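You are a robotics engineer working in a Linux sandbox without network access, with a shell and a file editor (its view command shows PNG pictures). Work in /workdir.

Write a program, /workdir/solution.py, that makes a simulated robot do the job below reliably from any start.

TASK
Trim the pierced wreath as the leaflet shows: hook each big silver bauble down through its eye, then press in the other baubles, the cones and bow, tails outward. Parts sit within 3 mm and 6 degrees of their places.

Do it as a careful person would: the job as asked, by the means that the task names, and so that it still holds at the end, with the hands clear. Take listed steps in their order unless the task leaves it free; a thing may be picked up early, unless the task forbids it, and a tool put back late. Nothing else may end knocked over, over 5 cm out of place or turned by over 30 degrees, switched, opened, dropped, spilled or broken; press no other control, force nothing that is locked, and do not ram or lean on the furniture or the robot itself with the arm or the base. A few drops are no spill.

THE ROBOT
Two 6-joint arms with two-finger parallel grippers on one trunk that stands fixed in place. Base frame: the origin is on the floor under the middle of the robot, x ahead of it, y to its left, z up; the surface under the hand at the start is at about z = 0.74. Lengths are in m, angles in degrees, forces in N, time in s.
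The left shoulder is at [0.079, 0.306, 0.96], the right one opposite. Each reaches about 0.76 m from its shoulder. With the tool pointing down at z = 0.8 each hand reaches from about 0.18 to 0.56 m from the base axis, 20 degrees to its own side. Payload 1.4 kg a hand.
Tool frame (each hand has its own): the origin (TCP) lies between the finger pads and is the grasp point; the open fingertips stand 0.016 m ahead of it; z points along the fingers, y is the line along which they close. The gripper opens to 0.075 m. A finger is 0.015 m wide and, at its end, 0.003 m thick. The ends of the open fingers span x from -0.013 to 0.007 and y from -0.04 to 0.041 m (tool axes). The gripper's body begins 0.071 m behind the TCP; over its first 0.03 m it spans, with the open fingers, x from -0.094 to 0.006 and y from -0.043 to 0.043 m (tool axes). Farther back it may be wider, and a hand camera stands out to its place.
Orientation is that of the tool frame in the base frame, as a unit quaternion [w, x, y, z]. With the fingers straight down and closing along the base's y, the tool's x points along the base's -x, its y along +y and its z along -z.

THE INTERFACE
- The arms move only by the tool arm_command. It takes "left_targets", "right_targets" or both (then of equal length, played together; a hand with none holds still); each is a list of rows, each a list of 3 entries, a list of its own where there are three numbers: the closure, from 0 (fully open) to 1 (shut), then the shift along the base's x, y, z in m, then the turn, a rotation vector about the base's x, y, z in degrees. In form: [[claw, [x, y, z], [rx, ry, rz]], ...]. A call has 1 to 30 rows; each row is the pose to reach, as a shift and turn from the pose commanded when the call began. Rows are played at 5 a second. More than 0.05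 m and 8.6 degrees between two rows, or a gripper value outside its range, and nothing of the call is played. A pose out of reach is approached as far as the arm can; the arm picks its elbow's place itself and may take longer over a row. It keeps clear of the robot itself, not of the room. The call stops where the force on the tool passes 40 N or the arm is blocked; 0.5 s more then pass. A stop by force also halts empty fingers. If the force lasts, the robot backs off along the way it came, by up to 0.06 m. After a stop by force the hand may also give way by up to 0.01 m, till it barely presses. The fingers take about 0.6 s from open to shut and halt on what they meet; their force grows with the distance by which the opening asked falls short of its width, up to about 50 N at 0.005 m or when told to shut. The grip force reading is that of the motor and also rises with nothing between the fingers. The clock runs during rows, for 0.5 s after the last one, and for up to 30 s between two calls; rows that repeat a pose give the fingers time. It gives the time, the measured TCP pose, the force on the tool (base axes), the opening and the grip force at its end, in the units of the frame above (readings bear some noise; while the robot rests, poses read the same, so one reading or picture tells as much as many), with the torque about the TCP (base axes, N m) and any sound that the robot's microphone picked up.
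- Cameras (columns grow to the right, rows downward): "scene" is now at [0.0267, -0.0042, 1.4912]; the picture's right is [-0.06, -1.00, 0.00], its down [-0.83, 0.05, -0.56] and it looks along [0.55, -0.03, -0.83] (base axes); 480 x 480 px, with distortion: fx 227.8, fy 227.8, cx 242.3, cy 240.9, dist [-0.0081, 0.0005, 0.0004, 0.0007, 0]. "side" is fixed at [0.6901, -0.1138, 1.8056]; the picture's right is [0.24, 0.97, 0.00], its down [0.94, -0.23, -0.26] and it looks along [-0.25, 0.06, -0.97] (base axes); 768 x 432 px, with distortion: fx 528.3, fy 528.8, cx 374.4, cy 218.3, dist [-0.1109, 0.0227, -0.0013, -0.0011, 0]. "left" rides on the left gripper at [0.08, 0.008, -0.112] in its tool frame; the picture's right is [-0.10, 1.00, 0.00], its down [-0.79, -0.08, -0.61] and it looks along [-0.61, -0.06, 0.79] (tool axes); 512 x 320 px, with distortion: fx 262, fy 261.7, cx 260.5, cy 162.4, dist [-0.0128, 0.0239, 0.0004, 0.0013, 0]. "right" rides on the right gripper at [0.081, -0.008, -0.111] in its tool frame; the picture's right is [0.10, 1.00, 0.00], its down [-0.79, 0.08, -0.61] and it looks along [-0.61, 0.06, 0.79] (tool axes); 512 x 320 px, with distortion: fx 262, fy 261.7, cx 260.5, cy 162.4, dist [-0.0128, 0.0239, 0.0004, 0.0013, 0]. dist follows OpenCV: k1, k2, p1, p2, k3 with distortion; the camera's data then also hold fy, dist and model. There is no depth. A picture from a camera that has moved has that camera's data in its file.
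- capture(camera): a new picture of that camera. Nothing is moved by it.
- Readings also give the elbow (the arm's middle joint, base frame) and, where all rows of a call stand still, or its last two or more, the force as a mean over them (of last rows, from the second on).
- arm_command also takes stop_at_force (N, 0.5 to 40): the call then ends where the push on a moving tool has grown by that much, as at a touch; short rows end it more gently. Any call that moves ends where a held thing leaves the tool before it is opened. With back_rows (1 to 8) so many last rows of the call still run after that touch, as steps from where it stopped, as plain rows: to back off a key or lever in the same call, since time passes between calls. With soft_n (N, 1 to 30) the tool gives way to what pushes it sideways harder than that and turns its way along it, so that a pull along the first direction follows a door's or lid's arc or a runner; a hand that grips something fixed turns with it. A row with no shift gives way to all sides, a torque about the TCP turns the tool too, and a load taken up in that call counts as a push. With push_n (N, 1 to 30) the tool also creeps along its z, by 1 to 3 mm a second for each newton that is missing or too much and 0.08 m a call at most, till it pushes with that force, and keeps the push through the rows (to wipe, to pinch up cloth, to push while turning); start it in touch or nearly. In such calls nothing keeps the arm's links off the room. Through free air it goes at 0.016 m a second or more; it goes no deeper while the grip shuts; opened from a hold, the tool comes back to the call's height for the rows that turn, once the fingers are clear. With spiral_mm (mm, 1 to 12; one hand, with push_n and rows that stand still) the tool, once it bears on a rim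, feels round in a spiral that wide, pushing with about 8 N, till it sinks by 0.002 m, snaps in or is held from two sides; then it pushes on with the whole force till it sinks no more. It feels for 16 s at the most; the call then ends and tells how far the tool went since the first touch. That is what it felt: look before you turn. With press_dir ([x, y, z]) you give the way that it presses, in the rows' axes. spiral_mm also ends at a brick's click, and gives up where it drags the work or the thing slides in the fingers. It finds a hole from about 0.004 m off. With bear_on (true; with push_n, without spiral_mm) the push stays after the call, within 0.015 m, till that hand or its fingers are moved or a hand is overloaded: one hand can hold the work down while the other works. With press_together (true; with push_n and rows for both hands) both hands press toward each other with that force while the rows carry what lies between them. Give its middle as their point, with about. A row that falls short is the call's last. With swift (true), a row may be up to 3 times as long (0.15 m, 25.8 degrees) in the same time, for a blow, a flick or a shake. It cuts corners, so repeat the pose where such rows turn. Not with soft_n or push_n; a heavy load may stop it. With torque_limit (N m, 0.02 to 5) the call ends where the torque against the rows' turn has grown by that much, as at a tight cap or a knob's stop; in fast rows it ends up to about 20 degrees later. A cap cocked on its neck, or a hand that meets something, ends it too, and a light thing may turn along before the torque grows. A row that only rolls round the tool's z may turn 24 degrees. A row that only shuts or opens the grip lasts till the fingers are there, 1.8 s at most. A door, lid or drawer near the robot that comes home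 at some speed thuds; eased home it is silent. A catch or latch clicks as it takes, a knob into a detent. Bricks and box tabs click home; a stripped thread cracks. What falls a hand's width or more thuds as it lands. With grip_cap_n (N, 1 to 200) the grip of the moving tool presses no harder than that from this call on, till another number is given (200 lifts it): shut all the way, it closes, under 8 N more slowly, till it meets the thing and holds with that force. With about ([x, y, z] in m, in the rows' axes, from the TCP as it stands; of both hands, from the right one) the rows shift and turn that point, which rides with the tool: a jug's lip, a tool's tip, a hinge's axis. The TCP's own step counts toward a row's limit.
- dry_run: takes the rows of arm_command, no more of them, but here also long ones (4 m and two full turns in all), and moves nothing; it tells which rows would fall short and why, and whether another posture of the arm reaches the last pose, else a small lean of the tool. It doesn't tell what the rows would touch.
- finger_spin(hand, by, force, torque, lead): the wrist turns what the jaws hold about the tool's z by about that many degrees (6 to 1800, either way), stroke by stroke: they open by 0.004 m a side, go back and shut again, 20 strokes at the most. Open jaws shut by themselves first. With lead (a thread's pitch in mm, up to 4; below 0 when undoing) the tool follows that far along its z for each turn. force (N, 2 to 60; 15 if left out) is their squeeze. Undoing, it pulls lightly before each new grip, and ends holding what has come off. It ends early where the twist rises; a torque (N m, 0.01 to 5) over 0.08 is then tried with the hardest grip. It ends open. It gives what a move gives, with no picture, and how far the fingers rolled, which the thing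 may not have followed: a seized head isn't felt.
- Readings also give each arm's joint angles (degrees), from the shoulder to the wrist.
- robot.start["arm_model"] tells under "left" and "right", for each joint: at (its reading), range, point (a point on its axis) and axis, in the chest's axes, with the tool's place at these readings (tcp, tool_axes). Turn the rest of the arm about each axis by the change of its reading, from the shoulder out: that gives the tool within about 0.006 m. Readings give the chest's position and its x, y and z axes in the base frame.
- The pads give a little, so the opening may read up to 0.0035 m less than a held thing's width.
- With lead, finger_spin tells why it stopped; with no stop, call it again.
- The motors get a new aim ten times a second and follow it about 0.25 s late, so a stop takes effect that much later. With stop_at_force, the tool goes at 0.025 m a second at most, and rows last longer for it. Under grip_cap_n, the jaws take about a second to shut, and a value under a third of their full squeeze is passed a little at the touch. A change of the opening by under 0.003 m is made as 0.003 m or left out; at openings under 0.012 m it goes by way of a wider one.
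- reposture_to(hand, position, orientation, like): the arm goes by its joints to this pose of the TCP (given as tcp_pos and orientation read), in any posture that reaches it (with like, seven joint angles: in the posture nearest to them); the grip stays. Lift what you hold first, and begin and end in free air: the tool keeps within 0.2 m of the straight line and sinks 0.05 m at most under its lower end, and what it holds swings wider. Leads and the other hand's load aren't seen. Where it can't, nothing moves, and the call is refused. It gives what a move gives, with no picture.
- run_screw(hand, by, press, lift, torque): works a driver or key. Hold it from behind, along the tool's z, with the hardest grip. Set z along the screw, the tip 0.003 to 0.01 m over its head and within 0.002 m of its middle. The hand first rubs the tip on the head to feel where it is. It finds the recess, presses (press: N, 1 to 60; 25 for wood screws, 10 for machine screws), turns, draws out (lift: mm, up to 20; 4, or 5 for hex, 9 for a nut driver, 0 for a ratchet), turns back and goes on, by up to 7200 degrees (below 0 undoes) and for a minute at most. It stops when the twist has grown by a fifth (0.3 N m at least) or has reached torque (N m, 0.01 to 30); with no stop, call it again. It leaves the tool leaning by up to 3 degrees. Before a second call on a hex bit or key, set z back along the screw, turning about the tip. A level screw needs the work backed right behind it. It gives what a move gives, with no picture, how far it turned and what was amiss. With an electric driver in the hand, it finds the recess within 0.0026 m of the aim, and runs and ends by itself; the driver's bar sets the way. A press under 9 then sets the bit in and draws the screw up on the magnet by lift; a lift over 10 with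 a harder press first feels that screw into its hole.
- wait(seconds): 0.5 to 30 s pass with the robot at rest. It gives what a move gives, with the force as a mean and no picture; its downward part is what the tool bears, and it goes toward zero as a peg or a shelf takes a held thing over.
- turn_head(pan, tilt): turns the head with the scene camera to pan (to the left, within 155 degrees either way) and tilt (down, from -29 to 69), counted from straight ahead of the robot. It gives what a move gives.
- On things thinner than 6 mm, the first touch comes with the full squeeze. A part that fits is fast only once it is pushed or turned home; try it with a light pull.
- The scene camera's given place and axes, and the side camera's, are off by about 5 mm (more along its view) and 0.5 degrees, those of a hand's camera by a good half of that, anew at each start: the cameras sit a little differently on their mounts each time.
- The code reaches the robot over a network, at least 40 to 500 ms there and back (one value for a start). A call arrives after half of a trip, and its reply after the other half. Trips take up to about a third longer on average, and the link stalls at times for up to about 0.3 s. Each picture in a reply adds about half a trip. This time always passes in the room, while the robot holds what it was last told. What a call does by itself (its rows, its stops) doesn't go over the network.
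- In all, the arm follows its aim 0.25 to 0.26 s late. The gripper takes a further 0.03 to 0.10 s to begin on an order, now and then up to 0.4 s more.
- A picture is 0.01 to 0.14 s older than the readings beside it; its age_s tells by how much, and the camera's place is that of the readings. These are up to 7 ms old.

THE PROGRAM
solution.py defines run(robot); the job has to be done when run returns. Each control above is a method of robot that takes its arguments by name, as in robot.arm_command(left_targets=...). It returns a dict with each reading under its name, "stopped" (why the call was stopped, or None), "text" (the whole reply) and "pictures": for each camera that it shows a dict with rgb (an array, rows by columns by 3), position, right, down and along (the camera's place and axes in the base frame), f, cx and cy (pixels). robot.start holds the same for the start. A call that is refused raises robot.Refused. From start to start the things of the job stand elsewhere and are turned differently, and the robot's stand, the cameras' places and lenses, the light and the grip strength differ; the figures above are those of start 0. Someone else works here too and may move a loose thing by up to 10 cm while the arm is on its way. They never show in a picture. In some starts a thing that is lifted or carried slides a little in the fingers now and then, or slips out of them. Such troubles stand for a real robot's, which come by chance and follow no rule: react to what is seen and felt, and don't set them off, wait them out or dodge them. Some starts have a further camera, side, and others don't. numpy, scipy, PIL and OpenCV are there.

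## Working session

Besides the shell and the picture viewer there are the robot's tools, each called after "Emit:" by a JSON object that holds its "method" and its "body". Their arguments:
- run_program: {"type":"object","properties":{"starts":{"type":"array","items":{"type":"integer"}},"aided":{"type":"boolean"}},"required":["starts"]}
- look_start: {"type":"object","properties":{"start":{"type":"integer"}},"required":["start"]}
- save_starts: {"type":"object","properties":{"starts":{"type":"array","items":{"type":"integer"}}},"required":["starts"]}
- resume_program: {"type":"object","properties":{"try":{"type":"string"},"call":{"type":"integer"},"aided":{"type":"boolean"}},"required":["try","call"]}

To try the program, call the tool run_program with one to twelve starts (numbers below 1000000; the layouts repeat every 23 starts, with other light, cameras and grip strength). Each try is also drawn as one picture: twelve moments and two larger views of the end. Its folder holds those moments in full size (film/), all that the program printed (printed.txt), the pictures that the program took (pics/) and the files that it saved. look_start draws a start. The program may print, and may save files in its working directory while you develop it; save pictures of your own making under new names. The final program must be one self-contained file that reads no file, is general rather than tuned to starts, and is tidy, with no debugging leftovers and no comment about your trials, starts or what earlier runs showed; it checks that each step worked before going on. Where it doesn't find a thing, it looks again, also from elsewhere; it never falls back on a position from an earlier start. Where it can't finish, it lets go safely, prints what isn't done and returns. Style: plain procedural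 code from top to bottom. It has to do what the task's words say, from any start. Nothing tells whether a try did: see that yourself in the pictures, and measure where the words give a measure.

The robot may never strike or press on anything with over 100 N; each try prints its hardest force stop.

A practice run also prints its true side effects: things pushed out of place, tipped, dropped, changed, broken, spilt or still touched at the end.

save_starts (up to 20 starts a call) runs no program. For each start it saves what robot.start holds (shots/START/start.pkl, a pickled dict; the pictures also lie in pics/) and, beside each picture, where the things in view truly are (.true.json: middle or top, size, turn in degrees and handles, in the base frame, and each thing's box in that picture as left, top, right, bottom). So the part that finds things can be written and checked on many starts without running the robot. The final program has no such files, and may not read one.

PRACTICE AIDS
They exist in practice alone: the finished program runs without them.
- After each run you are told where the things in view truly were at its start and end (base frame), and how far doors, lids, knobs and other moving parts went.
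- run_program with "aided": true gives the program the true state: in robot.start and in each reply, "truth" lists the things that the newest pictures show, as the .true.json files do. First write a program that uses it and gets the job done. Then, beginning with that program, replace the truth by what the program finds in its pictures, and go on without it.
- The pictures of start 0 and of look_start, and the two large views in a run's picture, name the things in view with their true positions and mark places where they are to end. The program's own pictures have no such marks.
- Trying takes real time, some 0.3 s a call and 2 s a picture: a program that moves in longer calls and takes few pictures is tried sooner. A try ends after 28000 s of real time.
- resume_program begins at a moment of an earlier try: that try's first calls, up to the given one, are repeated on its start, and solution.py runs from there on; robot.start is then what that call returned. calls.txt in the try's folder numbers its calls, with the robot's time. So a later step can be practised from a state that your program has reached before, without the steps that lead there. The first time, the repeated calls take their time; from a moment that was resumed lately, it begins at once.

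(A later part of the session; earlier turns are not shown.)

```bash
cd /workdir; cat src/c_room.py src/d_shapes.py src/f_find.py
```

```text
# ---------------------------------------------------------------- the table

LEAFLET_LEAN = 29 * DEG
LEAFLET_SIZE = np.array([0.155, 0.212])
BOARD_TOP = 0.7675
BOARDS = {"left": ([-0.035, 0.29], np.array([0.1205, 0.0705])), "right": ([-0.012, -0.295], np.array([0.1505, 0.0705]))}
SURROUNDINGS = {"wall": ([0.21, -1, 0], [0.5, 1, 0.8]), "back": ([0.05, -0.56, 0], [0.3, -0.36, 0.125]),
                "right end": ([-0.17, -0.9, 0], [0.3, -0.57, 0.33]), "left end": ([-0.32, 0.48, 0], [0.3, 0.8, 0.08])}
DIMPLES = np.array([[-0.075, 0.025], [0, 0.025], [0.075, 0.025]])


def fit_plate(views, centre, lean, size, span, cell):
    """Shift and turn a light rectangle about the vertical till its outline has the most contrast."""
    along = np.linspace(-0.95, 0.95, 16 if span > 0.02 else 40)[:, None]
    sides = [(np.array(normal), np.array(normal[::-1])) for normal in ((1, 0), (-1, 0), (0, 1), (0, -1))]
    edge = np.vstack([(normal + along * tangent) * size for normal, tangent in sides])
    out = np.repeat([normal for normal, _ in sides], len(along), 0) * (cell + 0.5 * MM)
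    outline = carry(lean, np.c_[np.vstack([edge - out, edge + out]), np.zeros(2 * len(edge))])
    steps = np.arange(-span, span + cell / 2, cell)
    shifts = np.array(list(itertools.product(steps, steps, [0])))
    lights = [np.dstack([np.log(view.rgb.sum(-1)), view.free]) for view in views]
    best = (-np.inf, centre)
    for angle in steps[::2] / 0.35:
        T = centre @ turn(2, angle)
        merit = -(norm(shifts) + abs(angle) * 0.1) / span
        for view, light in zip(views, lights):
            inside, outside = np.split(sample(light, project(view, carry(T, outline) + shifts[:, None])), 2, 1)
            shown = np.minimum(inside[..., 1], outside[..., 1]) > 0.99
            merit += (np.clip(inside[..., 0] - outside[..., 0], -0.1, 0.3) * shown).sum(1)
        best = max(best, (merit.max(), shifted(T, shifts[merit.argmax()])), key=lambda pair: pair[0])
    return best[1]


def find_leaflet(view):
    """The leaflet leans back behind the wreath; the space behind it and beyond the work's two ends is kept clear of too."""
    lean = turn(1, LEAFLET_LEAN - np.pi / 2) @ pose([LEAFLET_SIZE[0], 0, 0])
    foot = pose([world.wreath[0, 3] + 0.21, world.wreath[1, 3], TABLE])
    foot = fit_plate([view], foot, lean, LEAFLET_SIZE, 0.08, 0.005)
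    world.boxes["leaflet"] = (foot @ lean @ pose([0, 0, -0.06]), np.r_[LEAFLET_SIZE + 0.008, 0.068])
    for name, (low, high) in SURROUNDINGS.items():
        world.boxes[name] = (pose(foot[:3, 3] + np.add(low, high) / 2), np.subtract(high, low) / 2)


def find_board(name, views, searches=((0.08, 0.005), (0.012, 0.002), (0.004, 0.001))):
    """Find the perforated board on one side of the wreath, in ever finer searches."""
    beside, size = BOARDS[name]
    top = shifted(world.boxes[name][0], 0.03 * UP) if name in world.boxes else pose([*world.wreath[:2, 3] + beside, BOARD_TOP])
    for span, cell in searches:
        top = fit_plate(views, top, np.eye(4), size, span, cell)
    world.boxes[name] = (shifted(top, -0.03 * UP), np.r_[size + 0.0005, 0.03])


def survey(arm):
    """Pictures that show each spot on the arm's side of the table at least twice."""
    side, middle = np.sign(arm.shoulder[1]), world.wreath[:3, 3]
    spots = np.array([[middle[0] + x, middle[1] + side * y, TABLE] for x in np.arange(-0.23, 0.33, 0.03)
                      for y in np.arange(-0.03, 0.54, 0.03)])
    spots = spots[(distance_to_wreath(spots) > 0) & (distance_to_box(spots, world.boxes["leaflet"]) > 0)]
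    wanted, views = np.full(len(spots), 2.0), []
    while len(views) < 10 and (wanted > 0).mean() > 0.04:
        targets = spots[random.choice(len(spots), 4000, p=(wanted + 0.01) / (wanted + 0.01).sum())]
        q, cameras = (column[:200] for column in standpoints(arm, targets, 0.27, 0.42, 50 * DEG))
        merit = np.array([np.minimum(shown_well(arm.view, spots, camera), wanted).sum() for camera in cameras])
        views.append(look_from_best(arm, q, 6 * merit / merit.max(), 0.02))
        wanted = np.maximum(wanted - shown_well(views[-1], spots, views[-1].pose), 0)
    return views


def shown_well(view, spots, camera):
    sight = camera[:3, 3] - spots
    passing = spots + sight * ((TRUNK[0][2, 3] - TABLE) / sight[:, 2:])
    return (seen(view, spots, camera) & (norm(sight) < 0.48) & (unit(sight)[:, 2] > 0.6)
            & (distance_to_box(passing, TRUNK) > 0.01)) * 1.0


# ---------------------------------------------------------------- the parts' shapes, in mm and upright as they end

def globe(count):
    k = np.arange(count) + 0.5
    z = 1 - 2 * k / count
    return polar(np.sqrt(1 - z * z), k * np.pi * (3 - np.sqrt(5)), z)


def lathe(profile, count=24):
    return np.vstack([polar(radius, np.arange(count) * 2 * np.pi / count, z) for radius, z in profile])


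def rounded_box(half, radius):
    return np.sign(globe(150)) * (np.array(half) - radius) + globe(150) * radius


def beads(start, end, count, radius):
    return np.c_[np.linspace(start, end, count), np.full(count, radius)]


def in_metres(kind, materials, importance, probes, solids, wires=(), **lengths):
    """A shape: convex solids and thin wires with their materials, probes of its colours and spheres that fill it."""
    return Record(kind=kind, materials=materials, importance=np.array(importance),
                  probes=[(name, np.array(points) * MM, weight) for name, points, weight in probes],
                  solids=[solid * MM for solid in solids], wires=[wire * MM for wire in wires],
                  **{name: np.array(length) * MM for name, length in lengths.items()})


def small_bauble(kind, radius):
    return in_metres(kind, [kind] * 2, [0.2, 1], [(kind, np.linspace([0, 0, -25], [0, 0, -31], 4), 1)],
                     [globe(800) * radius, lathe([(5.1, -19), (5.1, -30.8)])], radius=radius, core=23.5,
                     marks=[[0, 0, -31]], root=[0, 0, -24], spheres=[[0, 0, 0, 21], [0, 0, -22, 5], [0, 0, -26.5, 5.4]])


def big_bauble():
    eye, arc = turn(1, 114 * DEG), np.linspace(0.5, 2 * np.pi - 0.5, 24)
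    ring = carry(eye, np.c_[0 * arc, 5.44 * np.sin(arc), 40.8 - 5.44 * np.cos(arc)])
    cap = carry(eye, np.linspace([0, 0, 32], [0, 0, 36], 3))
    return in_metres("silver", ["silver", "silver", "wire"], [0.1, 0.5, 1], [("wire", np.vstack([ring[::2], cap]), 1)],
                     [globe(800) * 28.45, carry(eye, lathe([(4.7, 28), (4.7, 34.9)]))], [ring], radius=28.45, core=31,
                     marks=ring[[12]], root=cap[0], spheres=np.vstack([[0, 0, 0, 28.5], [28, 0, -12.5, 5],
                                                          np.c_[ring[::3], np.full(8, 0.8)]]))


def hook():
    legs = [np.linspace([-9, 0, -3], [-9, 0, -37], 18), np.linspace([9, 0, -3], [9, 0, -15.5], 9)]
    corners = np.array([[x, 0, z] for x in (-1, 1) for z in (-1, 1)])
    return in_metres("hook", ["bead", "wire", "wire"], [0.5, 1, 1],
                     [("bead", corners * 4.7, 0.7), ("wire", legs[0][3::2], 1), ("wire", legs[1][3::2], 0.4)],
                     [rounded_box([6.15, 3.95, 6.15], 1.7)], legs, radius=0, core=8, marks=[legs[0][-1], legs[1][-1]],
                     root=legs[0][5],
                     spheres=np.vstack([np.c_[corners * 2.4, np.full(4, 4)], beads(*legs[0][[0, -1]], 10, 0.7),
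                                        beads(*legs[1][[0, -1]], 4, 0.7)]))


def stem(top, end):
    return lathe([(2.1, top), (2.1, end + 1.3), (1.1, end)], 12)


def cone():
    body = lathe([(8.9, -15), (12.3, -10), (13.5, -4), (13.3, 3), (11.6, 10), (8.3, 17), (5, 22), (1.5, 25)])
    return in_metres("cone", ["cone", "stem"], [0.3, 1],
                     [("cone", lathe([(7, -12), (10, 0), (7, 12), (1, 21)], 5), 1),
                      ("stem", np.linspace([0, 0, -18], [0, 0, -34], 6), 1)],
                     [body, stem(-15, -34.8)], radius=0, core=13, marks=[[0, 0, -35]], root=[0, 0, -20],
                     spheres=np.vstack([[[0, 0, -3, 13], [0, 0, 4, 12.5], [0, 0, 13, 9.5], [0, 0, 20, 5]],
                                        beads([0, 0, -18], [0, 0, -32.7], 5, 2.1)]))


def bow():
    """The tails point along x; the knot with its stem lies 8 mm behind the middle."""
    def mirrored(points):
        return np.vstack([points, np.array(points) * [1, -1, 1, 1][:len(points[0])]])

    loop = np.array([[-7, 8.6, 6.6], [-19.2, 14.4, 6.6], [4.7, 25.7, 11.1], [-24.3, 25.9, 11.1], [6.5, 35.1, 9.1],
                     [-28.9, 35.3, 9.1], [7, 36.2, 0.2], [-29.3, 37.6, 0.2], [5.2, 31.8, -6.8], [-26.3, 31.7, -6.8],
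                     [0.6, 5.5, -2.3], [-16.2, 5.8, -2.3]])
    inner = np.array([[-3.9, 0.2, -5], [44, 14, -5.8], [32.8, 22, -5.8], [-1.2, 7.5, -5]])
    outer = np.array([[1.6, 14.8, -5], [36, 34.2, -5.8], [32.8, 22, -5.8], [-1.2, 7.5, -5]])
    ribbon = mirrored([[-8, 0, 0], [-11, 20, 4], [-2, 33, 5], [-21, 30, 5], [10, 8, -5], [24, 14, -5], [40, 15, -5],
                       [35, 27, -5]])
    gaps = mirrored([[38, 0, -5], [54, 18, -5], [28, 42, -5], [-10, 48, 0], [-40, 28, 0], [-32, 0, 0]])
    spheres = mirrored([[-11, 0, 0, 7], [-5, 0, 0, 7], [-9, 13, -1, 5.5], [-6, 21, 1, 7], [-14, 21, 1, 7],
                        [-2, 30, 2, 8.5], [-20, 30, 2, 8.5], [8, 11, -6.5, 1.5], [16, 17, -6.5, 2], [24, 11, -6.5, 2],
                        [26, 23, -6.5, 2], [42, 15, -6.5, 2], [35, 32, -6.5, 2]])
    return in_metres("bow", ["bow", "stem"] + ["bow"] * 6, [1] * 8,
                     [("bow", ribbon, 2), ("bow", gaps, -1), ("stem", np.linspace([-8, 0, -13], [-8, 0, -27], 4), 0.3)],
                     [rounded_box([9.9, 7, 7], 3) - [8, 0, 0], stem(-6, -31.7) - [8, 0, 0]]
                     + [piece * [1, side, 1] for side in (1, -1) for piece in (loop, inner, outer)], radius=0, core=32,
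                     marks=[[-8, 0, -31], [44, 0, 0]], root=[-8, 0, -16],
                     spheres=np.vstack([spheres, beads([-8, 0, -12], [-8, 0, -29.6], 5, 2.1)]))


SHAPES = {shape.kind: shape for shape in (big_bauble(), hook(), small_bauble("red", 20.3), small_bauble("gold", 20.9),
                                          cone(), bow())}


# ---------------------------------------------------------------- finding the parts

def blob_rays(shape, view):
    """Rays through the spots in a picture that look most like the shape."""
    likeness = cue(view, shape.materials[0])
    size = shape.core * view.focal[0] / (view.pose[2, 3] - TABLE) * 0.45
    blobs = cv2.GaussianBlur(likeness, (0, 0), size) - 0.8 * cv2.GaussianBlur(likeness, (0, 0), 2 * size)
    peaks = np.argwhere((blobs == cv2.dilate(blobs, np.ones((9, 9)))) & (blobs > 0.06))
    peaks = peaks[np.argsort(-blobs[tuple(peaks.T)])[:8]]
    return rays(view, peaks[:, ::-1]) if len(peaks) else np.zeros((0, 3))


def likely_centres(shape, views):
    """Distinct points over the table at which the views agree on a blob like the shape, and their votes."""
    heights, centres = TABLE + shape.core / 2 + np.arange(0, 0.065, 0.004), []
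    for view in views:
        sight = blob_rays(shape, view)
        sight = sight[sight[:, 2] < -0.3]
        centres += list((view.pose[:3, 3] + sight * (heights[:, None, None] - view.pose[2, 3]) / sight[:, 2:]).reshape(-1, 3))
    centres = np.array(centres).reshape(-1, 3)
    centres = centres[(np.abs(centres - world.wreath[:3, 3]) < [0.36, 0.58, 1]).all(1)]
    above = np.minimum(distance_to_room(centres, [], 0.1), centres[:, 2] - TABLE)
    centres = centres[(above > shape.core / 3 - 0.004) & (above < 0.04)]
    merit, chosen = votes(shape, views, centres), []
    for i in np.argsort(-merit):
        if merit[i] > 0.08 and (norm(centres[chosen, :2] - centres[i, :2]) > shape.core + 0.012).all():
            chosen.append(i)
    return centres[chosen], merit[chosen]


def best_views(views, centre, count=4):
    """The nearest views that show a point."""
    views = [view for view in views if seen(view, centre[None])[0]
             and unhidden(view.pose[:3, 3], centre[None] + 0.01 * UP)[0]]
    return sorted(views, key=lambda view: norm(view.pose[:3, 3] - centre))[:count]


def new_part(kind, T):
    return Record(kind=kind, shape=SHAPES[kind], pose=T, holder=None, in_hand=None, views=[], place=None, failures=0)


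def share_met(fit):
    """How much of a part's outline was found where the fit has it."""
    return fit.met.sum() / (fit.expected.sum() + 20)


def missing(kind):
    return sum(place == kind for place, _ in PLACES) - sum(part.kind == kind for part in world.parts)


def is_new(part):
    return all(norm(part.pose[:3, 3] - other.pose[:3, 3]) > 0.4 * (part.shape.core + other.shape.core) + 0.008
               for other in world.parts if other is not part and not other.holder)


def find_parts(views):
    """Add the missing parts that the views show clearly; gives those that they only hint at, likeliest first."""
    doubtful = []
    for kind in ("red", "gold", "bow", "silver", "cone", "hook"):
        found = []
        for centre, vote in zip(*likely_centres(SHAPES[kind], views)) if missing(kind) else ():
            part = new_part(kind, pose(centre))
            if len(found) < missing(kind) + 4 and is_new(part) and (near := best_views(views, centre)):
                fit = search_part(part, near, centre)
                part.pose = fit.pose
                found.append((share_met(fit) + vote / 2, part))
        for merit, part in sorted(found, key=lambda pair: -pair[0]):
            print("  candidate", kind, part.pose[:3, 3] * 1e3, "%.2f" % merit, missing(kind), is_new(part))  #D
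            if missing(kind) and is_new(part):
                (world.parts if merit > CLEAR.get(kind, 0.9) else doubtful).append(part)
    return doubtful


CLEAR = {"silver": 1.02, "hook": 0.85}


def look_closely(part):
    """A picture of a part from near by and from a side from which it has not been seen yet."""
    centre, shape, choices = part.pose[:3, 3], part.shape, []
    marks = carry(part.pose, np.vstack([shape.marks * 0.9, [0, 0, 0]])) + 0.004 * UP
    own, others = placed(part.pose, shape.spheres[shape.spheres[:, 3] > 0.01]), part_spheres(part)
    for arm in world.arms.values():
        q, cameras = standpoints(arm, centre, 0.12 + 3 * shape.core, 0.4, 55 * DEG)
        eyes = cameras[:, :3, 3]
        merit = -norm(eyes - centre) / 0.05 - 1.5 * is_parked(arm)
        if part.views:
            earlier = unit(np.array([view.pose[:3, 3] for view in part.views]) - centre)
            merit += 4 * np.minimum(norm(unit(eyes - centre)[:, None] - earlier).min(1), 0.6)
        best = safe_ones(arm, q, merit, 60)
        shown = [(unhidden(eye, marks, others) & in_sight(eye, marks, own)).mean() for eye in eyes[best]]
        if len(best):
            choices.append((arm, q[best], merit[best] + 4 * np.array(shown)))
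    for arm, q, merit in sorted(choices, key=lambda choice: -choice[2].max()):
        try:
            make_way(arm, q[merit.argmax()])
            part.views = part.views[-3:] + [look_from_best(arm, q, merit)]
            if is_on_wreath(part.pose):
                try_to_register(part.views[-1])
            return
        except Trouble as trouble:
            print(trouble)
    raise Trouble(f"the {part.kind} part cannot be looked at")


def settled(shape, T):
    """A fitted pose laid exactly on the table or a board, where it nearly is so."""
    if shape.kind == "hook" and abs(T[2, 1]) > np.cos(12 * DEG):
        T = nudged(T, np.r_[0, 0, 0, np.cross(T[:3, 1] * np.sign(T[2, 1]), UP)])
    spheres = placed(T, shape.spheres)
    gap = (spheres[:, 2] - spheres[:, 3]).min() - support(T[None, :3, 3])[0][0]
    return shifted(T, -gap * UP) if abs(gap) < 2.5 * MM else T


def examine(part):
    """Look at a part till its pose is certain; tells whether it is there at all."""
    part.views = []
    look_closely(part)
    for count in range(2, 6):
        look_closely(part)
        fit = search_part(part, part.views, part.pose[:3, 3])
        telling = fit.met[part.shape.importance == 1].sum()
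        print("  examine", part.kind, fit.pose[:3, 3] * 1e3, "z", fit.pose[:3, 2], fit.met, fit.expected, dev_truth(part))  #D
        if share_met(fit) < 0.45:
            if count > 2:
                dev_mark("lost", part, fit.pose)  #D
                return False
            continue
        part.pose = settled(part.shape, fit.pose)
        if part.kind in ("red", "gold") and telling < 12 and fit.pose[2, 3] > BOARD_TOP + 0.015 and count > 2:
            part.pose = pose(fit.pose[:3, 3])
            break
        if share_met(fit) > 0.6 and telling >= 20 and telling > 0.5 * fit.expected[part.shape.importance == 1].sum():
            break
    return share_met(fit) >= 0.45


def check_neighbours(part):
    """Make sure in the close pictures of a part that the loose parts around it are still where they were."""
    for other in list(world.parts):
        if other is not part and other.place is None and not other.holder and norm(other.pose[:3, 3] - part.pose[:3, 3]) < 0.15:
            fit = fit_part(other, part.views, other.pose, spring(0.002, 0.05), (5, 3, 2))
            if len(fit.matches) > 1 and share_met(fit) > 0.6:
                other.pose = fit.pose
            elif fit.expected.sum() > 100 and share_met(fit) < 0.25:
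                print("  neighbour gone", other.kind, other.pose[:3, 3], fit.met, fit.expected)  #D
                forget(other)
    find_parts(part.views)


def forget(part):
    world.parts = [other for other in world.parts if other is not part]


def search_table(arms):
    """Survey the table on the given arms' sides, find the boards and then all parts that are missing."""
    views = []
    for arm in world.arms.values():
        park(arm)
    overview = look()
    for arm in arms:
        own = survey(arm)
        find_board(arm.name, [overview] + own)
        views += own
        park(arm)
    world.floor = TABLE
    world.surveyed = [overview] + views  #D
    for part in find_parts(views):
        if missing(part.kind) and is_new(part) and examine(part) and is_new(part):
            world.parts.append(part)
```

```bash
cd /workdir; cat src/e_fit.py; cat build.py dv.py solution.py
```

```text
# ---------------------------------------------------------------- fitting shapes to pictures

VIEW_NOISE = np.array([0.7, 0.7, 0.4])
DIMPLE_HEIGHT = 0.7905


def between(value, low, high):
    return np.clip((value - low) / (high - low), 0, 1)


def cue(view, name):
    """How much each pixel looks like one of the parts' materials, from 0 to 1."""
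    if name not in view.cues:
        R, G, B = np.log(cv2.GaussianBlur(view.rgb, (0, 0), 0.7)).transpose(2, 0, 1)
        light = cv2.GaussianBlur(np.log(view.rgb.mean(2)), (0, 0), 0.6)
        if name == "wire":
            box = np.ones((5, 5), np.uint8)
            ridges = [cv2.morphologyEx(light, way, box) for way in (cv2.MORPH_TOPHAT, cv2.MORPH_BLACKHAT)]
            likeness = between(np.maximum(*ridges), 0.05, 0.2)
        elif name == "cone":
            rough = np.clip(np.abs(light - cv2.GaussianBlur(light, (0, 0), 1.8)) * 2000, 0, 255).astype(np.uint8)
            likeness = (between(cv2.medianBlur(rough, 5) / 2000, 0.007, 0.025) * between(light, 5.2, 4.7)
                        * between(R - G, 0.19, 0.29) * between(R - G, 0.7, 0.55) * between(R + B - 2 * G, -0.25, -0.1))
        else:
            likeness = {"red": between(R + B - 2 * G, 0.25, 0.9),
                        "bow": between(R + B - 2 * G, 0.18, 0.4),
                        "gold": between(G - B, 0.4, 0.58) * between(R - G, 0.08, 0.16) * between(R - G, 0.7, 0.55),
                        "bead": between(B - R, 0.2, 0.55),
                        "stem": between(G - 0.85 * R - 0.15 * B, -0.04, 0.08),
                        "silver": between(B - R, -0.35, -0.15) * between(light, 4.3, 4.8)}[name]
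        view.cues[name] = (likeness * view.free).astype(np.float32)
    return view.cues[name]


def unhidden(eye, points, parts=()):
    """Whether none of the given parts' spheres and no fixed thing stands between the eye and each point."""
    steps = np.array([1, 5, 10, 16, 24, 34, 48, 70, 100, 140])[:, None] * MM
    on_the_way = points[..., None, :] + unit(eye - points)[..., None, :] * steps
    return distance_to_room(on_the_way.reshape(-1, 3), parts, MM).reshape(on_the_way.shape[:-1]).min(-1) > 0


def outline(shape, view, T):
    """Points on the outline of a shape at the pose T, their normals in the picture and their pieces' numbers."""
    hulls, rows = [], []
    for piece in shape.solids:
        pixels = project(view, carry(T, piece))
        ring = cv2.convexHull(pixels.astype(np.float32), returnPoints=False)[:, 0]
        ring = np.r_[ring, ring[0]]
        sides = np.diff(pixels[ring], axis=0)
        normals, run = unit(sides)[:, ::-1] * [1, -1], np.r_[0, np.cumsum(norm(sides))]
        at = np.arange(1, run[-1], max(2, run[-1] / 80))
        side = np.searchsorted(run, at) - 1
        share = ((at - run[side]) / norm(sides)[side])[:, None]
        rows.append((piece[ring[side]] * (1 - share) + piece[ring[side + 1]] * share, normals[side]))
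        hulls.append((normals, (normals * pixels[ring[:-1]]).sum(1)))
    for wire in shape.wires:
        rows.append((wire, unit(np.gradient(project(view, carry(T, wire)), axis=0))[:, ::-1] * [1, -1]))
    points, normals = (np.concatenate(column) for column in zip(*rows))
    pieces = np.repeat(np.arange(len(rows)), [len(row[0]) for row in rows])
    pixels, outer = project(view, carry(T, points)), np.ones(len(points), bool)
    for k, (sides, limits) in enumerate(hulls):
        outer &= (pieces == k) | ((pixels @ sides.T - limits).max(1) > 1.2)
    return points[outer], normals[outer], pieces[outer]


def find_edges(part, view, T, reach):
    """Match the visible outline of a part at the pose T to edges and thin lines in the picture."""
    shape = part.shape
    points, normals, pieces = outline(shape, view, T)
    if len(points):
        shown = seen(view, carry(T, points)) & unhidden(view.pose[:3, 3], carry(T, points), part_spheres(part))
        points, normals, pieces = points[shown], normals[shown], pieces[shown]
    if len(points) < 8:
        return None
    pixels = project(view, carry(T, points))
    slide, inside, outside, middle = edge_profiles(view.rgb, pixels, normals, reach + 1.5)
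    light = middle.mean((1, 2))[:, None]
    strength = norm(inside - outside)[:, 3:-3] / light / 1.7
    merit = np.minimum(strength, 0.12 + 0.2 * strength) / 0.15
    for name in set(shape.materials) - {"silver", "wire"}:
        own = np.array(shape.materials)[pieces] == name
        if own.any():
            _, within, beyond, _ = edge_profiles(cue(view, name), pixels[own], normals[own], reach + 1.5)
            merit[own] *= np.clip(2 * (within[:, 2:-4] - beyond[:, 4:-2]), 0.05, 1)
    wire = pieces >= len(shape.solids)
    before, after, on = inside[wire, :-6], outside[wire, 6:], middle[wire, 3:-3]
    strength[wire] = (norm(2 * on - before - after) - 0.8 * norm(before - after)) / light[wire] / 3.4
    merit[wire] = np.clip(strength[wire], 0, 0.1 + 0.2 * strength[wire]) / 0.1
    slide = slide[3:-3]
    offset, _, merit = strongest(slide, strength, merit * np.exp(-0.5 * (slide / reach) ** 2))
    return Record(view=view, points=points, normals=normals, pieces=pieces, trust=np.minimum(merit, 1),
                  found=pixels + normals * offset[:, None])


def edge_misses(edges, T):
    return ((project(edges.view, carry(T, edges.points)) - edges.found) * edges.normals).sum(-1)


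def fit_part(part, views, T, stiffness, reaches=(8, 5, 3, 2, 2), prior=None):
    """Refine a part's pose on its outline in the views, in each of which it may be shifted or swollen a little."""
    prior, count = T if prior is None else prior, len(part.shape.materials)
    for reach in reaches:
        matches = [edges for view in views if (edges := find_edges(part, view, T, reach))]
        slips = np.zeros((len(matches), 3))
        for _ in range(3):
            normal, gradient, couplings = stiffness.copy(), stiffness @ difference(T, prior), []
            for edges, slip in zip(matches, slips):
                misses = edge_misses(edges, nudged(T, SMALL_STEPS))
                J = np.c_[(misses[1:] - misses[0]).T / 1e-5, edges.normals, edges.pieces < len(part.shape.solids)]
                edges.miss = misses[0] + J[:, 6:] @ slip
                weighted = J.T * edges.trust / (1 + (2.5 * edges.miss / reach) ** 2)
                H, g = weighted @ J, weighted @ misses[0]
                own = np.linalg.inv(H[6:, 6:] + np.diag(VIEW_NOISE ** -2))
                normal += H[:6, :6] - H[:6, 6:] @ own @ H[6:, :6]
                gradient += g[:6] - H[:6, 6:] @ own @ g[6:]
                couplings.append((own, H[6:, :6], g[6:]))
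            step = -np.linalg.solve(normal, gradient)
            T, slips = nudged(T, step), [-own @ (g + H @ step) for own, H, g in couplings]
    met, expected = np.zeros((2, count))
    for edges in matches:
        edges.met = (edges.trust > 0.2) & (np.abs(edges.miss) < 1.2)
        met += np.bincount(edges.pieces, edges.met, count)
        expected += np.bincount(edges.pieces, minlength=count)
    return Record(pose=T, covariance=np.linalg.inv(normal), met=met, expected=expected, matches=matches, slips=slips)


def probe_merit(shape, views, T):
    """How well the colours agree with the shape at each of the poses T."""
    merit = np.zeros(len(T))
    for view in views:
        centres = project(view, T[:, None, :3, 3])
        radius = shape.core * view.focal[0] / norm(T[0, :3, 3] - view.pose[:3, 3])
        for name, points, weight in shape.probes:
            pixels = project(view, carry(T, points))
            likeness = cv2.GaussianBlur(cv2.dilate(cue(view, name), np.ones((1 + 2 * (name == "wire"),) * 2)), (0, 0), 1)
            counted = norm(pixels - centres) > radius if norm(points).min() > shape.core else 1
            merit += weight * (sample(likeness - 0.3 * view.free, pixels) * counted).mean(1)
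    heights = carry(T, shape.spheres[:, :3])[..., 2] - shape.spheres[:, 3]
    return merit / len(views) - np.maximum(TABLE - 0.002 - heights.min(1), 0) / 0.02 - heights[:, -1] / 0.3


def likely_poses(shape, views, centre, spread):
    """A few distinct poses near a centre that agree best with the colours in the views."""
    T = pose(centre + random.normal(size=(12000, 3)) * spread / 2, Rotation.random(12000, random).as_matrix())
    merit = probe_merit(shape, views, T)
    for keep, angle in ((150, 14), (80, 10), (40, 7), (20, 5), (12, 3), (6, 0)):
        marks, chosen = carry(T, shape.marks), []
        for i in np.argsort(-merit)[:600]:
            if len(chosen) < keep and (norm(marks[chosen] - marks[i]).max(-1, initial=0) > 0.006).all():
                chosen.append(i)
        T = T[chosen]
        if not angle:
            return T
        steps = random.normal(size=(len(T), 2400 // keep, 6)) * np.repeat([spread * angle / 14, angle * DEG], 3)
        trials = nudged(T[:, None], steps * (np.arange(steps.shape[1]) > 0)[:, None])
        merits = probe_merit(shape, views, trials.reshape(-1, 4, 4)).reshape(len(T), -1)
        T, merit = trials[np.arange(len(T)), merits.argmax(1)], merits.max(1)


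def votes(shape, views, centres):
    """How well a blob of the shape's colour and size shows at each centre, over the views that can see it."""
    around = polar(1, np.arange(8) * np.pi / 4)[:, :2]
    total, count = np.zeros((2, len(centres)))
    for view in views:
        pixels, distance = project(view, centres), norm(centres - view.pose[:3, 3])
        shown = seen(view, centres)
        if shown.any():
            shown[shown] = unhidden(view.pose[:3, 3], centres[shown] + UP * shape.core / 2)
        offsets = around * (shape.core * view.focal[0] / distance)[:, None, None]
        likeness = cv2.GaussianBlur(cue(view, shape.materials[0]), (0, 0), 1.5)
        inner, middle, outer = (sample(likeness, pixels[:, None] + k * offsets).mean(1) for k in (0.3, 0.65, 1.5))
        weight = shown * np.minimum(0.3 / distance, 1.5) ** 2
        total, count = total + weight * ((inner + middle) / 2 - 0.7 * outer), count + weight
    return total / (count + 0.3)


def grid(low, high, cell):
    return np.stack(np.meshgrid(*map(np.arange, low, high, [cell] * 3), indexing="ij"), -1).reshape(-1, 3)


def spring(shift, angle):
    return np.diag(np.r_[np.ones(3) * shift, np.ones(3) * angle] ** -2.0)


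def edge_field(view):
    """The direction of the edges in a picture, as the cosine and sine of twice their normal's angle."""
    if "edges" not in view.cues:
        image = cv2.GaussianBlur(np.log(view.rgb), (0, 0), 0.8)
        dx, dy = (cv2.Sobel(image, -1, *order, scale=0.125) for order in ((1, 0), (0, 1)))
        xx, yy, xy = (cv2.GaussianBlur(product.mean(2), (0, 0), 0.7) for product in (dx * dx, dy * dy, dx * dy))
        view.cues["edges"] = np.dstack([xx - yy, 2 * xy]) * (view.free / (xx + yy + 0.012 ** 2))[..., None]
    return view.cues["edges"]


def rim_votes(shape, views, centres):
    """How well the rim of a ball shows around each of a set of centres."""
    total = np.zeros(len(centres))
    for view in views:
        pixels = project(view, ball_rims(view.pose[:3, 3], centres, shape.radius))
        x, y = unit(np.roll(pixels, 1, 1) - np.roll(pixels, -1, 1)).transpose(2, 0, 1)
        total += (sample(edge_field(view), pixels) * np.dstack([y * y - x * x, -2 * x * y])).sum(-1).mean(1)
    return total / len(views)


def search_part(part, views, centre):
    """The best fit of a part that lies near a centre, turned any way."""
    shape = part.shape
    if shape.kind == "silver":
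        centres = np.vstack([grid(np.r_[centre[:2] - 0.034, z], np.r_[centre[:2] + 0.034, z + MM], 1.5 * MM)
                             for z in (TABLE + shape.radius, DIMPLE_HEIGHT)])
        centre = centres[(rim_votes(shape, views, centres) + 0.3 * votes(shape, views, centres)).argmax()]
    else:
        centres = grid(centre - 0.024, centre + 0.024, 0.004)
        centre = centres[votes(shape, views, centres).argmax()]
        if shape.radius:
            centres = grid(centre - 0.012, centre + 0.012, 1.5 * MM)
            centre = centres[rim_votes(shape, views, centres).argmax()]
    return fit_any_way(part, views, centre)


def merit_of(shape, fit):
    return (fit.met - 0.4 * fit.expected) @ shape.importance


def fit_any_way(part, views, centre):
    shape, loose = part.shape, partial(fit_part, part, views, stiffness=spring(0.005, 0.2), reaches=(5, 3, 2))
    starts = likely_poses(shape, views, centre, 0 if shape.radius else shape.core / 4)
    fits = [loose(T) for T in (pose(centre, part.pose[:3, :3]), *starts)]
    if shape.kind == "silver":
        level = [pose(centre) @ turn(2, heading(carry(T, shape.marks)[0] - centre)) for T in starts[:3]]
        fits = [loose(T, stiffness=spring(0.005, [2 * DEG, 2 * DEG, 0.2])) for T in level] + fits
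    if shape.kind == "hook":
        fits += [loose(pose(centre) @ turn(2, spin * DEG) @ lie) for spin in (0, 30, 60) for lie in (turn(0, 90 * DEG), np.eye(4))]
        bead = max(fits, key=lambda fit: fit.met[0] - 0.4 * fit.expected[0]).pose
        fits += [loose(bead @ turn(1, quarter * DEG) @ turn(2, flip * DEG)) for quarter in (0, 90, 180, 270) for flip in (0, 180)]
    fits.insert(0, fit_part(part, views, part.pose, spring(0.003, 0.05)))
    return fits[np.argmax([merit_of(shape, fit) - min(2 * rank, 6) for rank, fit in enumerate(fits)])]
import glob,sys
def source(): return ''.join(open(f).read() for f in sorted(glob.glob('/workdir/src/[a-z]_*.py')))
DEV='''

np.set_printoptions(precision=2,suppress=True,linewidth=200)
KIND={'big eyed bauble':'silver','beaded wreath hook':'hook','capless red bauble':'red','capless gold bauble':'gold','stemmed pine cone':'cone','velvet bow':'bow'}
import builtins,os
say=builtins.print
if '/runs/' in os.getcwd() or os.environ.get('QUIET') or not os.getcwd().startswith('/workdir'):
    def print(*a,**k):
        with open('log.txt' if not os.environ.get('QUIET') else '/dev/null','a') as f: builtins.print(*a,**k,file=f)
def dev_truth(part):
    T=[t for t in getattr(world.robot,'truth',None) or [] if KIND.get(t['name'])==part.kind]
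    if not T: return ''
    t=min(T,key=lambda t:norm(np.array(t['centre'])-part.pose[:3,3])); return 'TRUE',t['centre'],round(t['yaw'],1),t['tilt']
def dev_checkpoint():
    import rec,sys
    take_readings(world.robot.wait(seconds=.5)); rec.checkpoint(sys.modules[__name__],'ck_%d.pkl'%world.robot.n,None,0)
def dev_show(arm,t=''):
    print('  ',t,'t=%.0f n=%d'%(world.robot.clock,world.robot.n),'tool',tool_of(arm)[:3,3]*1e3,'F',arm.force,'gap %.1f'%(arm.gap*1e3),world.heard.replace('None','').split())
def dev_mark(name,part,T,extra=None):
    import rec,sys
    if world.robot is None: return
    rec.checkpoint(sys.modules[__name__],'d_%04d_%s_%s.pkl'%(world.robot.n,name,part.kind),(part,T,extra,getattr(world.robot,'truth',None)),part)
    ims=[]
    for v in part.views:
        u=project(v,T[None,:3,3])[0]; r=.055/norm(T[:3,3]-v.pose[:3,3])*v.focal[0]; k=130/r; M=np.array([[k,0,130-k*u[0]],[0,k,130-k*u[1]]])
        c=cv2.warpAffine((255*np.clip((v.rgb-12)/255,0,1)**.8*(.7+.3*v.free[...,None])).astype(np.uint8),M,(260,260),flags=cv2.INTER_CUBIC)
        p,n,_=outline(part.shape,v,T)
        for x in project(v,carry(T,p))@M[:,:2].T+M[:,2]: cv2.circle(c,tuple(np.round(x*16).astype(int)),8,(0,255,0),-1,cv2.LINE_AA,4)
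        ims.append(c)
    cv2.imwrite('m_%04d_%s_%s.png'%(world.robot.n,name,part.kind),np.hstack(ims)[:,:,::-1])
'''
if __name__=='__main__':
    open('/workdir/core.py','w').write(source()+DEV)
    if 'final' in sys.argv: open('/workdir/solution.py','w').write(''.join(l for l in source().splitlines(True) if not l.rstrip().endswith('#D')))
# helpers for the physical tests
import sys,time,pickle; sys.path.insert(0,'/workdir')
import core as C, rec
from core import *
np.set_printoptions(precision=2,suppress=True,linewidth=200)
KIND={'big eyed bauble':'silver','beaded wreath hook':'hook','capless red bauble':'red','capless gold bauble':'gold','stemmed pine cone':'cone','velvet bow':'bow'}
N=dict(silver=3,hook=3,red=3,gold=3,cone=2,bow=1)
def setup():
    start_arms()
    for a in world.arms.values(): park(a)
    find_leaflet(glance_at_wreath())
    for k in range(3):
        try: V=calibrate(); break
        except Trouble as t:
            print(t)
            for a in world.arms.values(): park(a)
    S=[look()]
    for a in world.arms.values():
        s=survey(a); S+=s; park(a); find_board(a.name,S[0],s)
    world.floor=TABLE; V=S[1:]
    for k in N:
        c,m=likely_centres(SHAPES[k],V); F=[]
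        for p,x in list(zip(c,m))[:N[k]+4]:
            part=new_part(k,pose(p)); W=best_views(V,p)
            if W: f=search_part(part,W,p); part.pose=f.pose; F.append((share_met(f)+x*.5,part))
        got=[]
        for x,p in sorted(F,key=lambda r:-r[0]):
            if len(got)<N[k] and all(norm(p.pose[:3,3]-o.pose[:3,3])>.02 for o in got): got.append(p); print(k,p.pose[:3,3]*1e3,'%.2f'%x)
        world.parts+=got
    take_readings(world.robot.wait(seconds=.5))
    rec.checkpoint(C,'ck.pkl',S); print('calls',world.robot.n)
def resume(robot,d,name='ck.pkl'):
    x=rec.restore(C,f'/workdir/runs/{d}/{name}')
    for a in world.arms.values(): a.lean=getattr(a,'lean',np.zeros(6)); a.leads=getattr(a,'leads',np.zeros((3,6))); a.lag_bias=a.lag_bias*~UNLOADED
    for p in world.parts: p.failures=getattr(p,'failures',0)
    take_readings(robot.start); return x
def tr(kind,p):
    T=[t for t in world.robot.truth or [] if KIND.get(t['name'])==kind]
    if not T: return None
    t=min(T,key=lambda t:norm(np.array(t['centre'])-p)); return t['centre'],round(t['yaw'],1),t['tilt']
def inspect(part,arms,n=3):
    part.views=[]
    for k in range(n): look_closely(part,arms)
    f=search_part(part,part.views,part.pose[:3,3]); part.pose=f.pose
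    print('seen',part.kind,part.pose[:3,3]*1e3,'z',part.pose[:3,2],'x',part.pose[:3,0],f.met,f.expected,tr(part.kind,part.pose[:3,3]))
def nearest(kind,p): return min((x for x in world.parts if x.kind==kind),key=lambda x:norm(x.pose[:2,3]-p[:2]))
def show(arm,t=''):
    print(t,'tool',tool_of(arm)[:3,3]*1e3,'F',arm.force,'lag',(arm.aim-arm.q)/DEG,'gap %.1f'%(arm.gap*1e3),arm.grip_force,world.heard.replace('None','').split()); world.heard=''
def compare():
    """lists the parts against the truth of the newest scene picture"""
    T=world.robot.capture(camera='scene').get('truth') or []
    world.truth0=T; out=[]
    for t in T:
        k=KIND.get(t['name'])
        if k:
            d=[norm(p.pose[:3,3]-t['centre']) for p in world.parts if p.kind==k]
            if not d or min(d)>.022: out.append(('MISSED',k,t['centre']))
    say('parts',len(world.parts),'seen',len(T)-1,out)
def surroundings():
    lean=turn(1,LEAFLET_LEAN-np.pi/2)@pose([LEAFLET_SIZE[0],0,0]); foot=world.boxes['leaflet'][0]@inverse(lean@pose([0,0,-.06]))
    for name,(low,high) in SURROUNDINGS.items(): world.boxes[name]=(pose(foot[:3,3]+np.add(low,high)/2),np.subtract(high,low)/2)
def auto_resume(robot):
    """finds the checkpoint that belongs to the moment resumed; False at a fresh start"""
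    import os,glob,re
    world.robot=rec.Rec(robot); t=robot.start['clock']
    if t<5: return False
    s=int(re.search(r'start(\d+)',os.getcwd()).group(1)); best=[]
    for f in glob.glob(f'/workdir/runs/*_start{s}/ck*.pkl'):
        d=os.path.dirname(f); m=re.search(r'ck_(\d+)',f)
        if not os.path.exists(d+'/calls.txt'): continue
        L=open(d+'/calls.txt').read().splitlines(); n=int(m.group(1)) if m else len(L)
        if n<=len(L): best.append((abs(float(L[n-1].split()[1])-t),f))
    dt,f=min(best); say('resumed',f,dt); resume(robot,f.split('/')[-2],f.split('/')[-1])
    if f.endswith('/ck.pkl'): world.boxes.update(pickle.load(open('/workdir/v/boards.pkl','rb'))[s%23])
    if 'wall' not in world.boxes: surroundings()
    return True
import sys; sys.path.insert(0,'/workdir')
from dv import *
def run(robot):
    if not auto_resume(robot): set_up(); dev_checkpoint()
    do_job()
```

```bash
cd /workdir; ls runs | tail -5; grep -n "" runs/036_start10/log.txt | sed -n '/STEP place 10/,/STEP place 12/p' | cut -c1-260 | head -70; sed -n 806,824p runs/036_start10/calls.txt | cut -c1-250; cat rec.py; cat pics.py
```

```text
032_start10
033_start10
034_start10
035_start10
036_start10
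155:STEP place 10 n 778 t 1535
156:  examine gold [ 604.75 -354.88  760.58] z [-0.73 -0.01  0.69] [157.   0.] [160.   0.] ('TRUE', [0.61, -0.351, 0.758], 12.0, 58)
157:  examine gold [ 604.49 -355.01  761.02] z [-0.81 -0.07  0.59] [230.  16.] [233.  18.] ('TRUE', [0.61, -0.351, 0.758], 12.0, 58)
158:  examine gold [ 604.58 -355.6   760.58] z [-0.83 -0.15  0.54] [263.  28.] [306.  32.] ('TRUE', [0.61, -0.351, 0.758], 12.0, 58)
159:  off [ 166.34 -393.68  -28.5    10.33  -56.28    0.  ] False
160:  plan cost 2.54 rounds 3 edges 146990 legs [('R', 42, 43, -1000, 1.2), ('R', 42, 22, 0, 1.3)]
161:  before the grip [-0.66 -0.31 -0.14  0.    0.01 -0.01] [73.  0.] [80.  0.]
162:   at grip [ 0.55 -0.01  0.56 -0.18 -1.06 -0.5 ] t=1567 n=796 tool [ 598.53 -359.28  766.88] F [-4.6  1.9  1.5] gap 50.4 ['snap']
163:   closed on 41.8 t=1569 n=797 tool [ 598.21 -359.43  765.47] F [-6.7  1.8  3.1] gap 40.6 ['snap']
164:  register right 0.75 [-0.22  0.24 -0.17  0.01  0.02  0.  ]
165:  register left 0.43 [ 0.04 -0.19  0.22 -0.   -0.01 -0.01]
166:  in hand [-0.21 -0.11  0.88 -0.26  1.45  0.08] [60. 20.] [67. 21.] [ 0 20] doubt [0.45 2.07] ('TRUE', [0.451, -0.179, 0.784], 141.0, 0)
167:  register left 0.58 [ 0.63 -0.61  0.17  0.01 -0.01  0.04]
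168:  in hand [-0.28 -0.16  1.09 -1.48  0.33 -1.54] [76. 35.] [83. 35.] [ 0 20 15] doubt [0.45 0.6 ] ('TRUE', [0.451, -0.179, 0.784], 141.0, 0)
169:   above [ 0.06  0.45  1.04 -0.54  1.09 -0.02] t=1596 n=807 tool [435.6   37.64 812.04] F [-1.9 -0.6  2. ] gap 40.6 []
170:   sunk [ 0.28  0.61  2.64 -0.5   1.01 -0.  ] stays 0.4 t=1598 n=809 tool [434.38  36.73 806.  ] F [-2.3 -1.6  2.4] gap 40.6 []
171:   bears 2.0 [-0.06  1.08  0.28 -0.33  0.82 -0.06] t=1602 n=811 tool [434.85  36.37 797.77] F [-0.5 -0.3  3.2] gap 40.6 []
172:   press 8 t=1604 n=812 tool [433.55  35.32 795.77] F [ 0.   0.2 10.1] gap 40.6 []
173:   press 14 t=1606 n=813 tool [432.25  33.9  792.97] F [-1.1  0.6 15.2] gap 40.6 ['snap']
174:  left at [-0.12 -1.5  -1.09  0.26 -0.97  0.1 ]
175:STEP place 11 n 819 t 1617
176:  examine gold [ 340.23 -392.22  787.38] z [0.27 0.55 0.79] [146.   0.] [146.   0.] ('TRUE', [0.342, -0.388, 0.782], -90.0, 0)
177:  examine gold [ 340.34 -392.13  787.76] z [ 0.34 -0.27  0.9 ] [208.   0.] [226.   0.] ('TRUE', [0.342, -0.388, 0.782], -90.0, 0)
178:  off [-169.5  -386.58   -1.74    0.      0.      0.  ] False
179:  plan cost 2.03 rounds 1 edges 195414 legs [('R', 42, 9, -1000, 1.0), ('R', 42, 9, 0, 1.0)]
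180:  before the grip [ 0.93  1.06 -0.09  0.    0.    0.  ] [80.  0.] [80.  0.]
181:   at grip [-0.99 -0.15 -0.22  0.16  0.21 -0.27] t=1643 n=833 tool [ 342.61 -391.93  795.01] F [-3.6  0.8  2.2] gap 50.6 ['snap']
182:   closed on 41.8 t=1645 n=834 tool [ 342.41 -391.22  794.28] F [-1.7  0.   2.3] gap 40.6 ['snap']
183:  register right 0.44 [ 0.05 -0.89 -0.   -0.06  0.01  0.04]
184:the wreath is not made out where it was
185:  wreath again 0.29534109816971715 [439.25 -99.45]
186:  wreath again 0.7987117552334944 [438.57 -98.72]
187:  wreath again 0.8347245409015024 [439.54 -99.65]
188:STEP place 11 n 851 t 1697
189:  plan cost 1.05 rounds 1 edges 212353 legs [('R', 42, 9, 0, 1.0)]
190:  register right 0.53 [-0.28 -1.04  0.01 -0.06  0.03  0.05]
191:  register left 0.61 [-0.73  0.1  -0.22  0.02  0.01 -0.06]
192:  in hand [-0.84  0.21  0.88 -1.34 -1.05  0.86] [68. 13.] [75. 13.] [ 0 13] doubt [0.59 1.81] ('TRUE', [0.443, -0.209, 0.784], 128.0, 0)
193:  register left 0.55 [-2.12  0.57  0.21  0.    0.04 -0.16]
194:  in hand [-1.04  0.21  1.19 -1.2  -2.98  1.06] [76. 24.] [84. 25.] [ 0 13 11] doubt [0.52 1.02] ('TRUE', [0.443, -0.209, 0.784], 128.0, 0)
195:   above [-0.54  0.15 -0.87 -0.07  0.16  0.31] t=1724 n=862 tool [543.46 -57.55 813.29] F [-4.  -4.1  1.6] gap 40.6 []
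196:   sunk [-0.35  0.36  1.02  0.03  0.07  0.29] stays 2.0 t=1728 n=865 tool [542.34 -58.4  806.94] F [-0.2  0.8  3.5] gap 40.6 []
197:   bears 2.0 [-0.41  0.27 -8.33 -0.05  0.15  0.31] t=1730 n=866 tool [542.34 -58.36 805.68] F [6.1 4.  3.7] gap 40.6 []
198:   bears 4.0 [ 0.92 -0.58  1.26 -0.18 -0.42  0.23] t=1733 n=868 tool [541.4  -57.6  796.09] F [0.2 0.6 6.5] gap 40.6 []
199:   press 8 t=1735 n=869 tool [540.06 -57.79 794.27] F [-3.2 -2.4  9.8] gap 40.6 []
200:   press 14 t=1737 n=870 tool [538.83 -58.52 791.93] F [-5.1 -3.  15. ] gap 40.6 ['snap']
201:  left at [-0.4   0.77 -1.76  0.3   0.3  -0.23]
202:STEP place 12 n 876 t 1748
806 1593.9 s arm_command
807 1595.5 s arm_command
808 1596.8 s arm_command
809 1598.2 s arm_command
810 1600.0 s arm_command
811 1601.5 s arm_command
812 1603.7 s arm_command
813 1605.6 s arm_command
814 1608.8 s arm_command
815 1610.2 s arm_command
816 1611.7 s arm_command
817 1614.1 s arm_command
818 1615.9 s arm_command
819 1616.9 s wait
820 1622.1 s arm_command
821 1622.2 s capture
822 1624.1 s arm_command
823 1625.0 s arm_command
824 1626.0 s arm_command
# development wrapper: records every call and reply
import pickle,time,cv2,copy,numpy as np
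class Rec:
    def __init__(s,robot): s.robot=robot; s.start=robot.start; s.Refused=robot.Refused; s.log=[]; s.truth=robot.start.get('truth'); s.n=0; s.last=robot.start; s.clock=0
    def __getattr__(s,name):
        f=getattr(s.robot,name)
        def g(**kw):
            s.n+=1; r=f(**kw)
            if r.get('truth'): s.truth=r['truth']
            s.last=r; s.clock=r.get('clock',s.clock)
            return r
        return g
def packview(v):
    d={k:x for k,x in vars(v).items() if k not in('rgb','free','arm') and isinstance(x,(np.ndarray,float,int,str))}
    d['gains']=v.arm.gains if v.arm else np.ones(3,np.float32); d['rgb']=cv2.imencode('.png',np.clip(v.rgb/d['gains']-11.5,0,255).astype(np.uint8))[1]; d['free']=cv2.imencode('.png',v.free.astype(np.uint8))[1]; d['arm']=v.arm.name if v.arm else None
    return d
def unpackview(d,C):
    v=C.Record(**d); v.cues={}; v.rgb=(cv2.imdecode(d['rgb'],1).astype(np.float32)+12)*d.get('gains',np.float32(1)); v.free=cv2.imdecode(d['free'],0).astype(np.float32); v.arm=C.world.arms.get(d['arm']); return v
def checkpoint(C,name,extra=None,only=None):
    """pickles the world; views are packed, shapes go by name"""
    class P(pickle.Pickler):
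        def persistent_id(s,o):
            if isinstance(o,C.Record) and hasattr(o,'rgb'): return ('view',pickle.dumps(packview(o)))
            if isinstance(o,C.Record) and hasattr(o,'solids'): return ('shape',o.kind)
            if o is C.world.robot: return ('robot',0)
    keep=[(p,p.views) for p in C.world.parts if p is not only and p is not getattr(C.world,'current',None)]
    for p,v in keep: p.views=[]
    w=dict(vars(C.world))
    if only is not None: w.pop('surveyed',None)
    with open(name,'wb') as f: P(f).dump((w,C.world.robot.n,extra))
    for p,v in keep: p.views=v
def restore(C,name):
    views=[]
    class U(pickle.Unpickler):
        def persistent_load(s,k):
            if k[0]=='shape': return C.SHAPES[k[1]]
            if k[0]=='robot': return C.world.robot
            d=pickle.loads(k[1]); v=unpackview(d,C); views.append((v,d['arm'])); return v
    w,n,extra=U(open(name,'rb')).load()
    vars(C.world).update(w)
    for v,a in views: v.arm=C.world.arms.get(a)
    if C.world.robot is not None: C.world.robot.n=n
    return extra
# pics.py RUN call call ... : montage of the pictures taken at (or next after) these calls
import sys,glob,cv2,os,numpy as np
d='/workdir/runs/'+sys.argv[1]; L=open(d+'/calls.txt').read().splitlines()
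caps=[int(l.split()[0]) for l in L if l.split()[-1]=='capture']
fs=sorted(glob.glob(d+'/pics/*.png'),key=lambda f:int(os.path.basename(f).split('_')[0]))
fs=[f for f in fs if not os.path.basename(f).startswith('000_')]
caps=caps[len(caps)-len(fs):] if len(caps)>=len(fs) else caps; fs=fs[len(fs)-len(caps):]
lo,hi=int(sys.argv[2]),int(sys.argv[3]); ims=[]
for c,f in zip(caps,fs):
    if lo<=c<=hi:
        im=cv2.imread(f); im=cv2.resize(im,(512,320)) if im.shape[:2]!=(320,512) else im
        im=(255*(im/255)**.8).astype(np.uint8); cv2.putText(im,'%d %s'%(c,os.path.basename(f)),(3,14),0,.5,(0,255,255),1,cv2.LINE_AA); ims.append(im)
while len(ims)%3: ims.append(ims[0]*0)
cv2.imwrite('/workdir/v/b.png',np.vstack([np.hstack(ims[i:i+3]) for i in range(0,len(ims),3)]))
```

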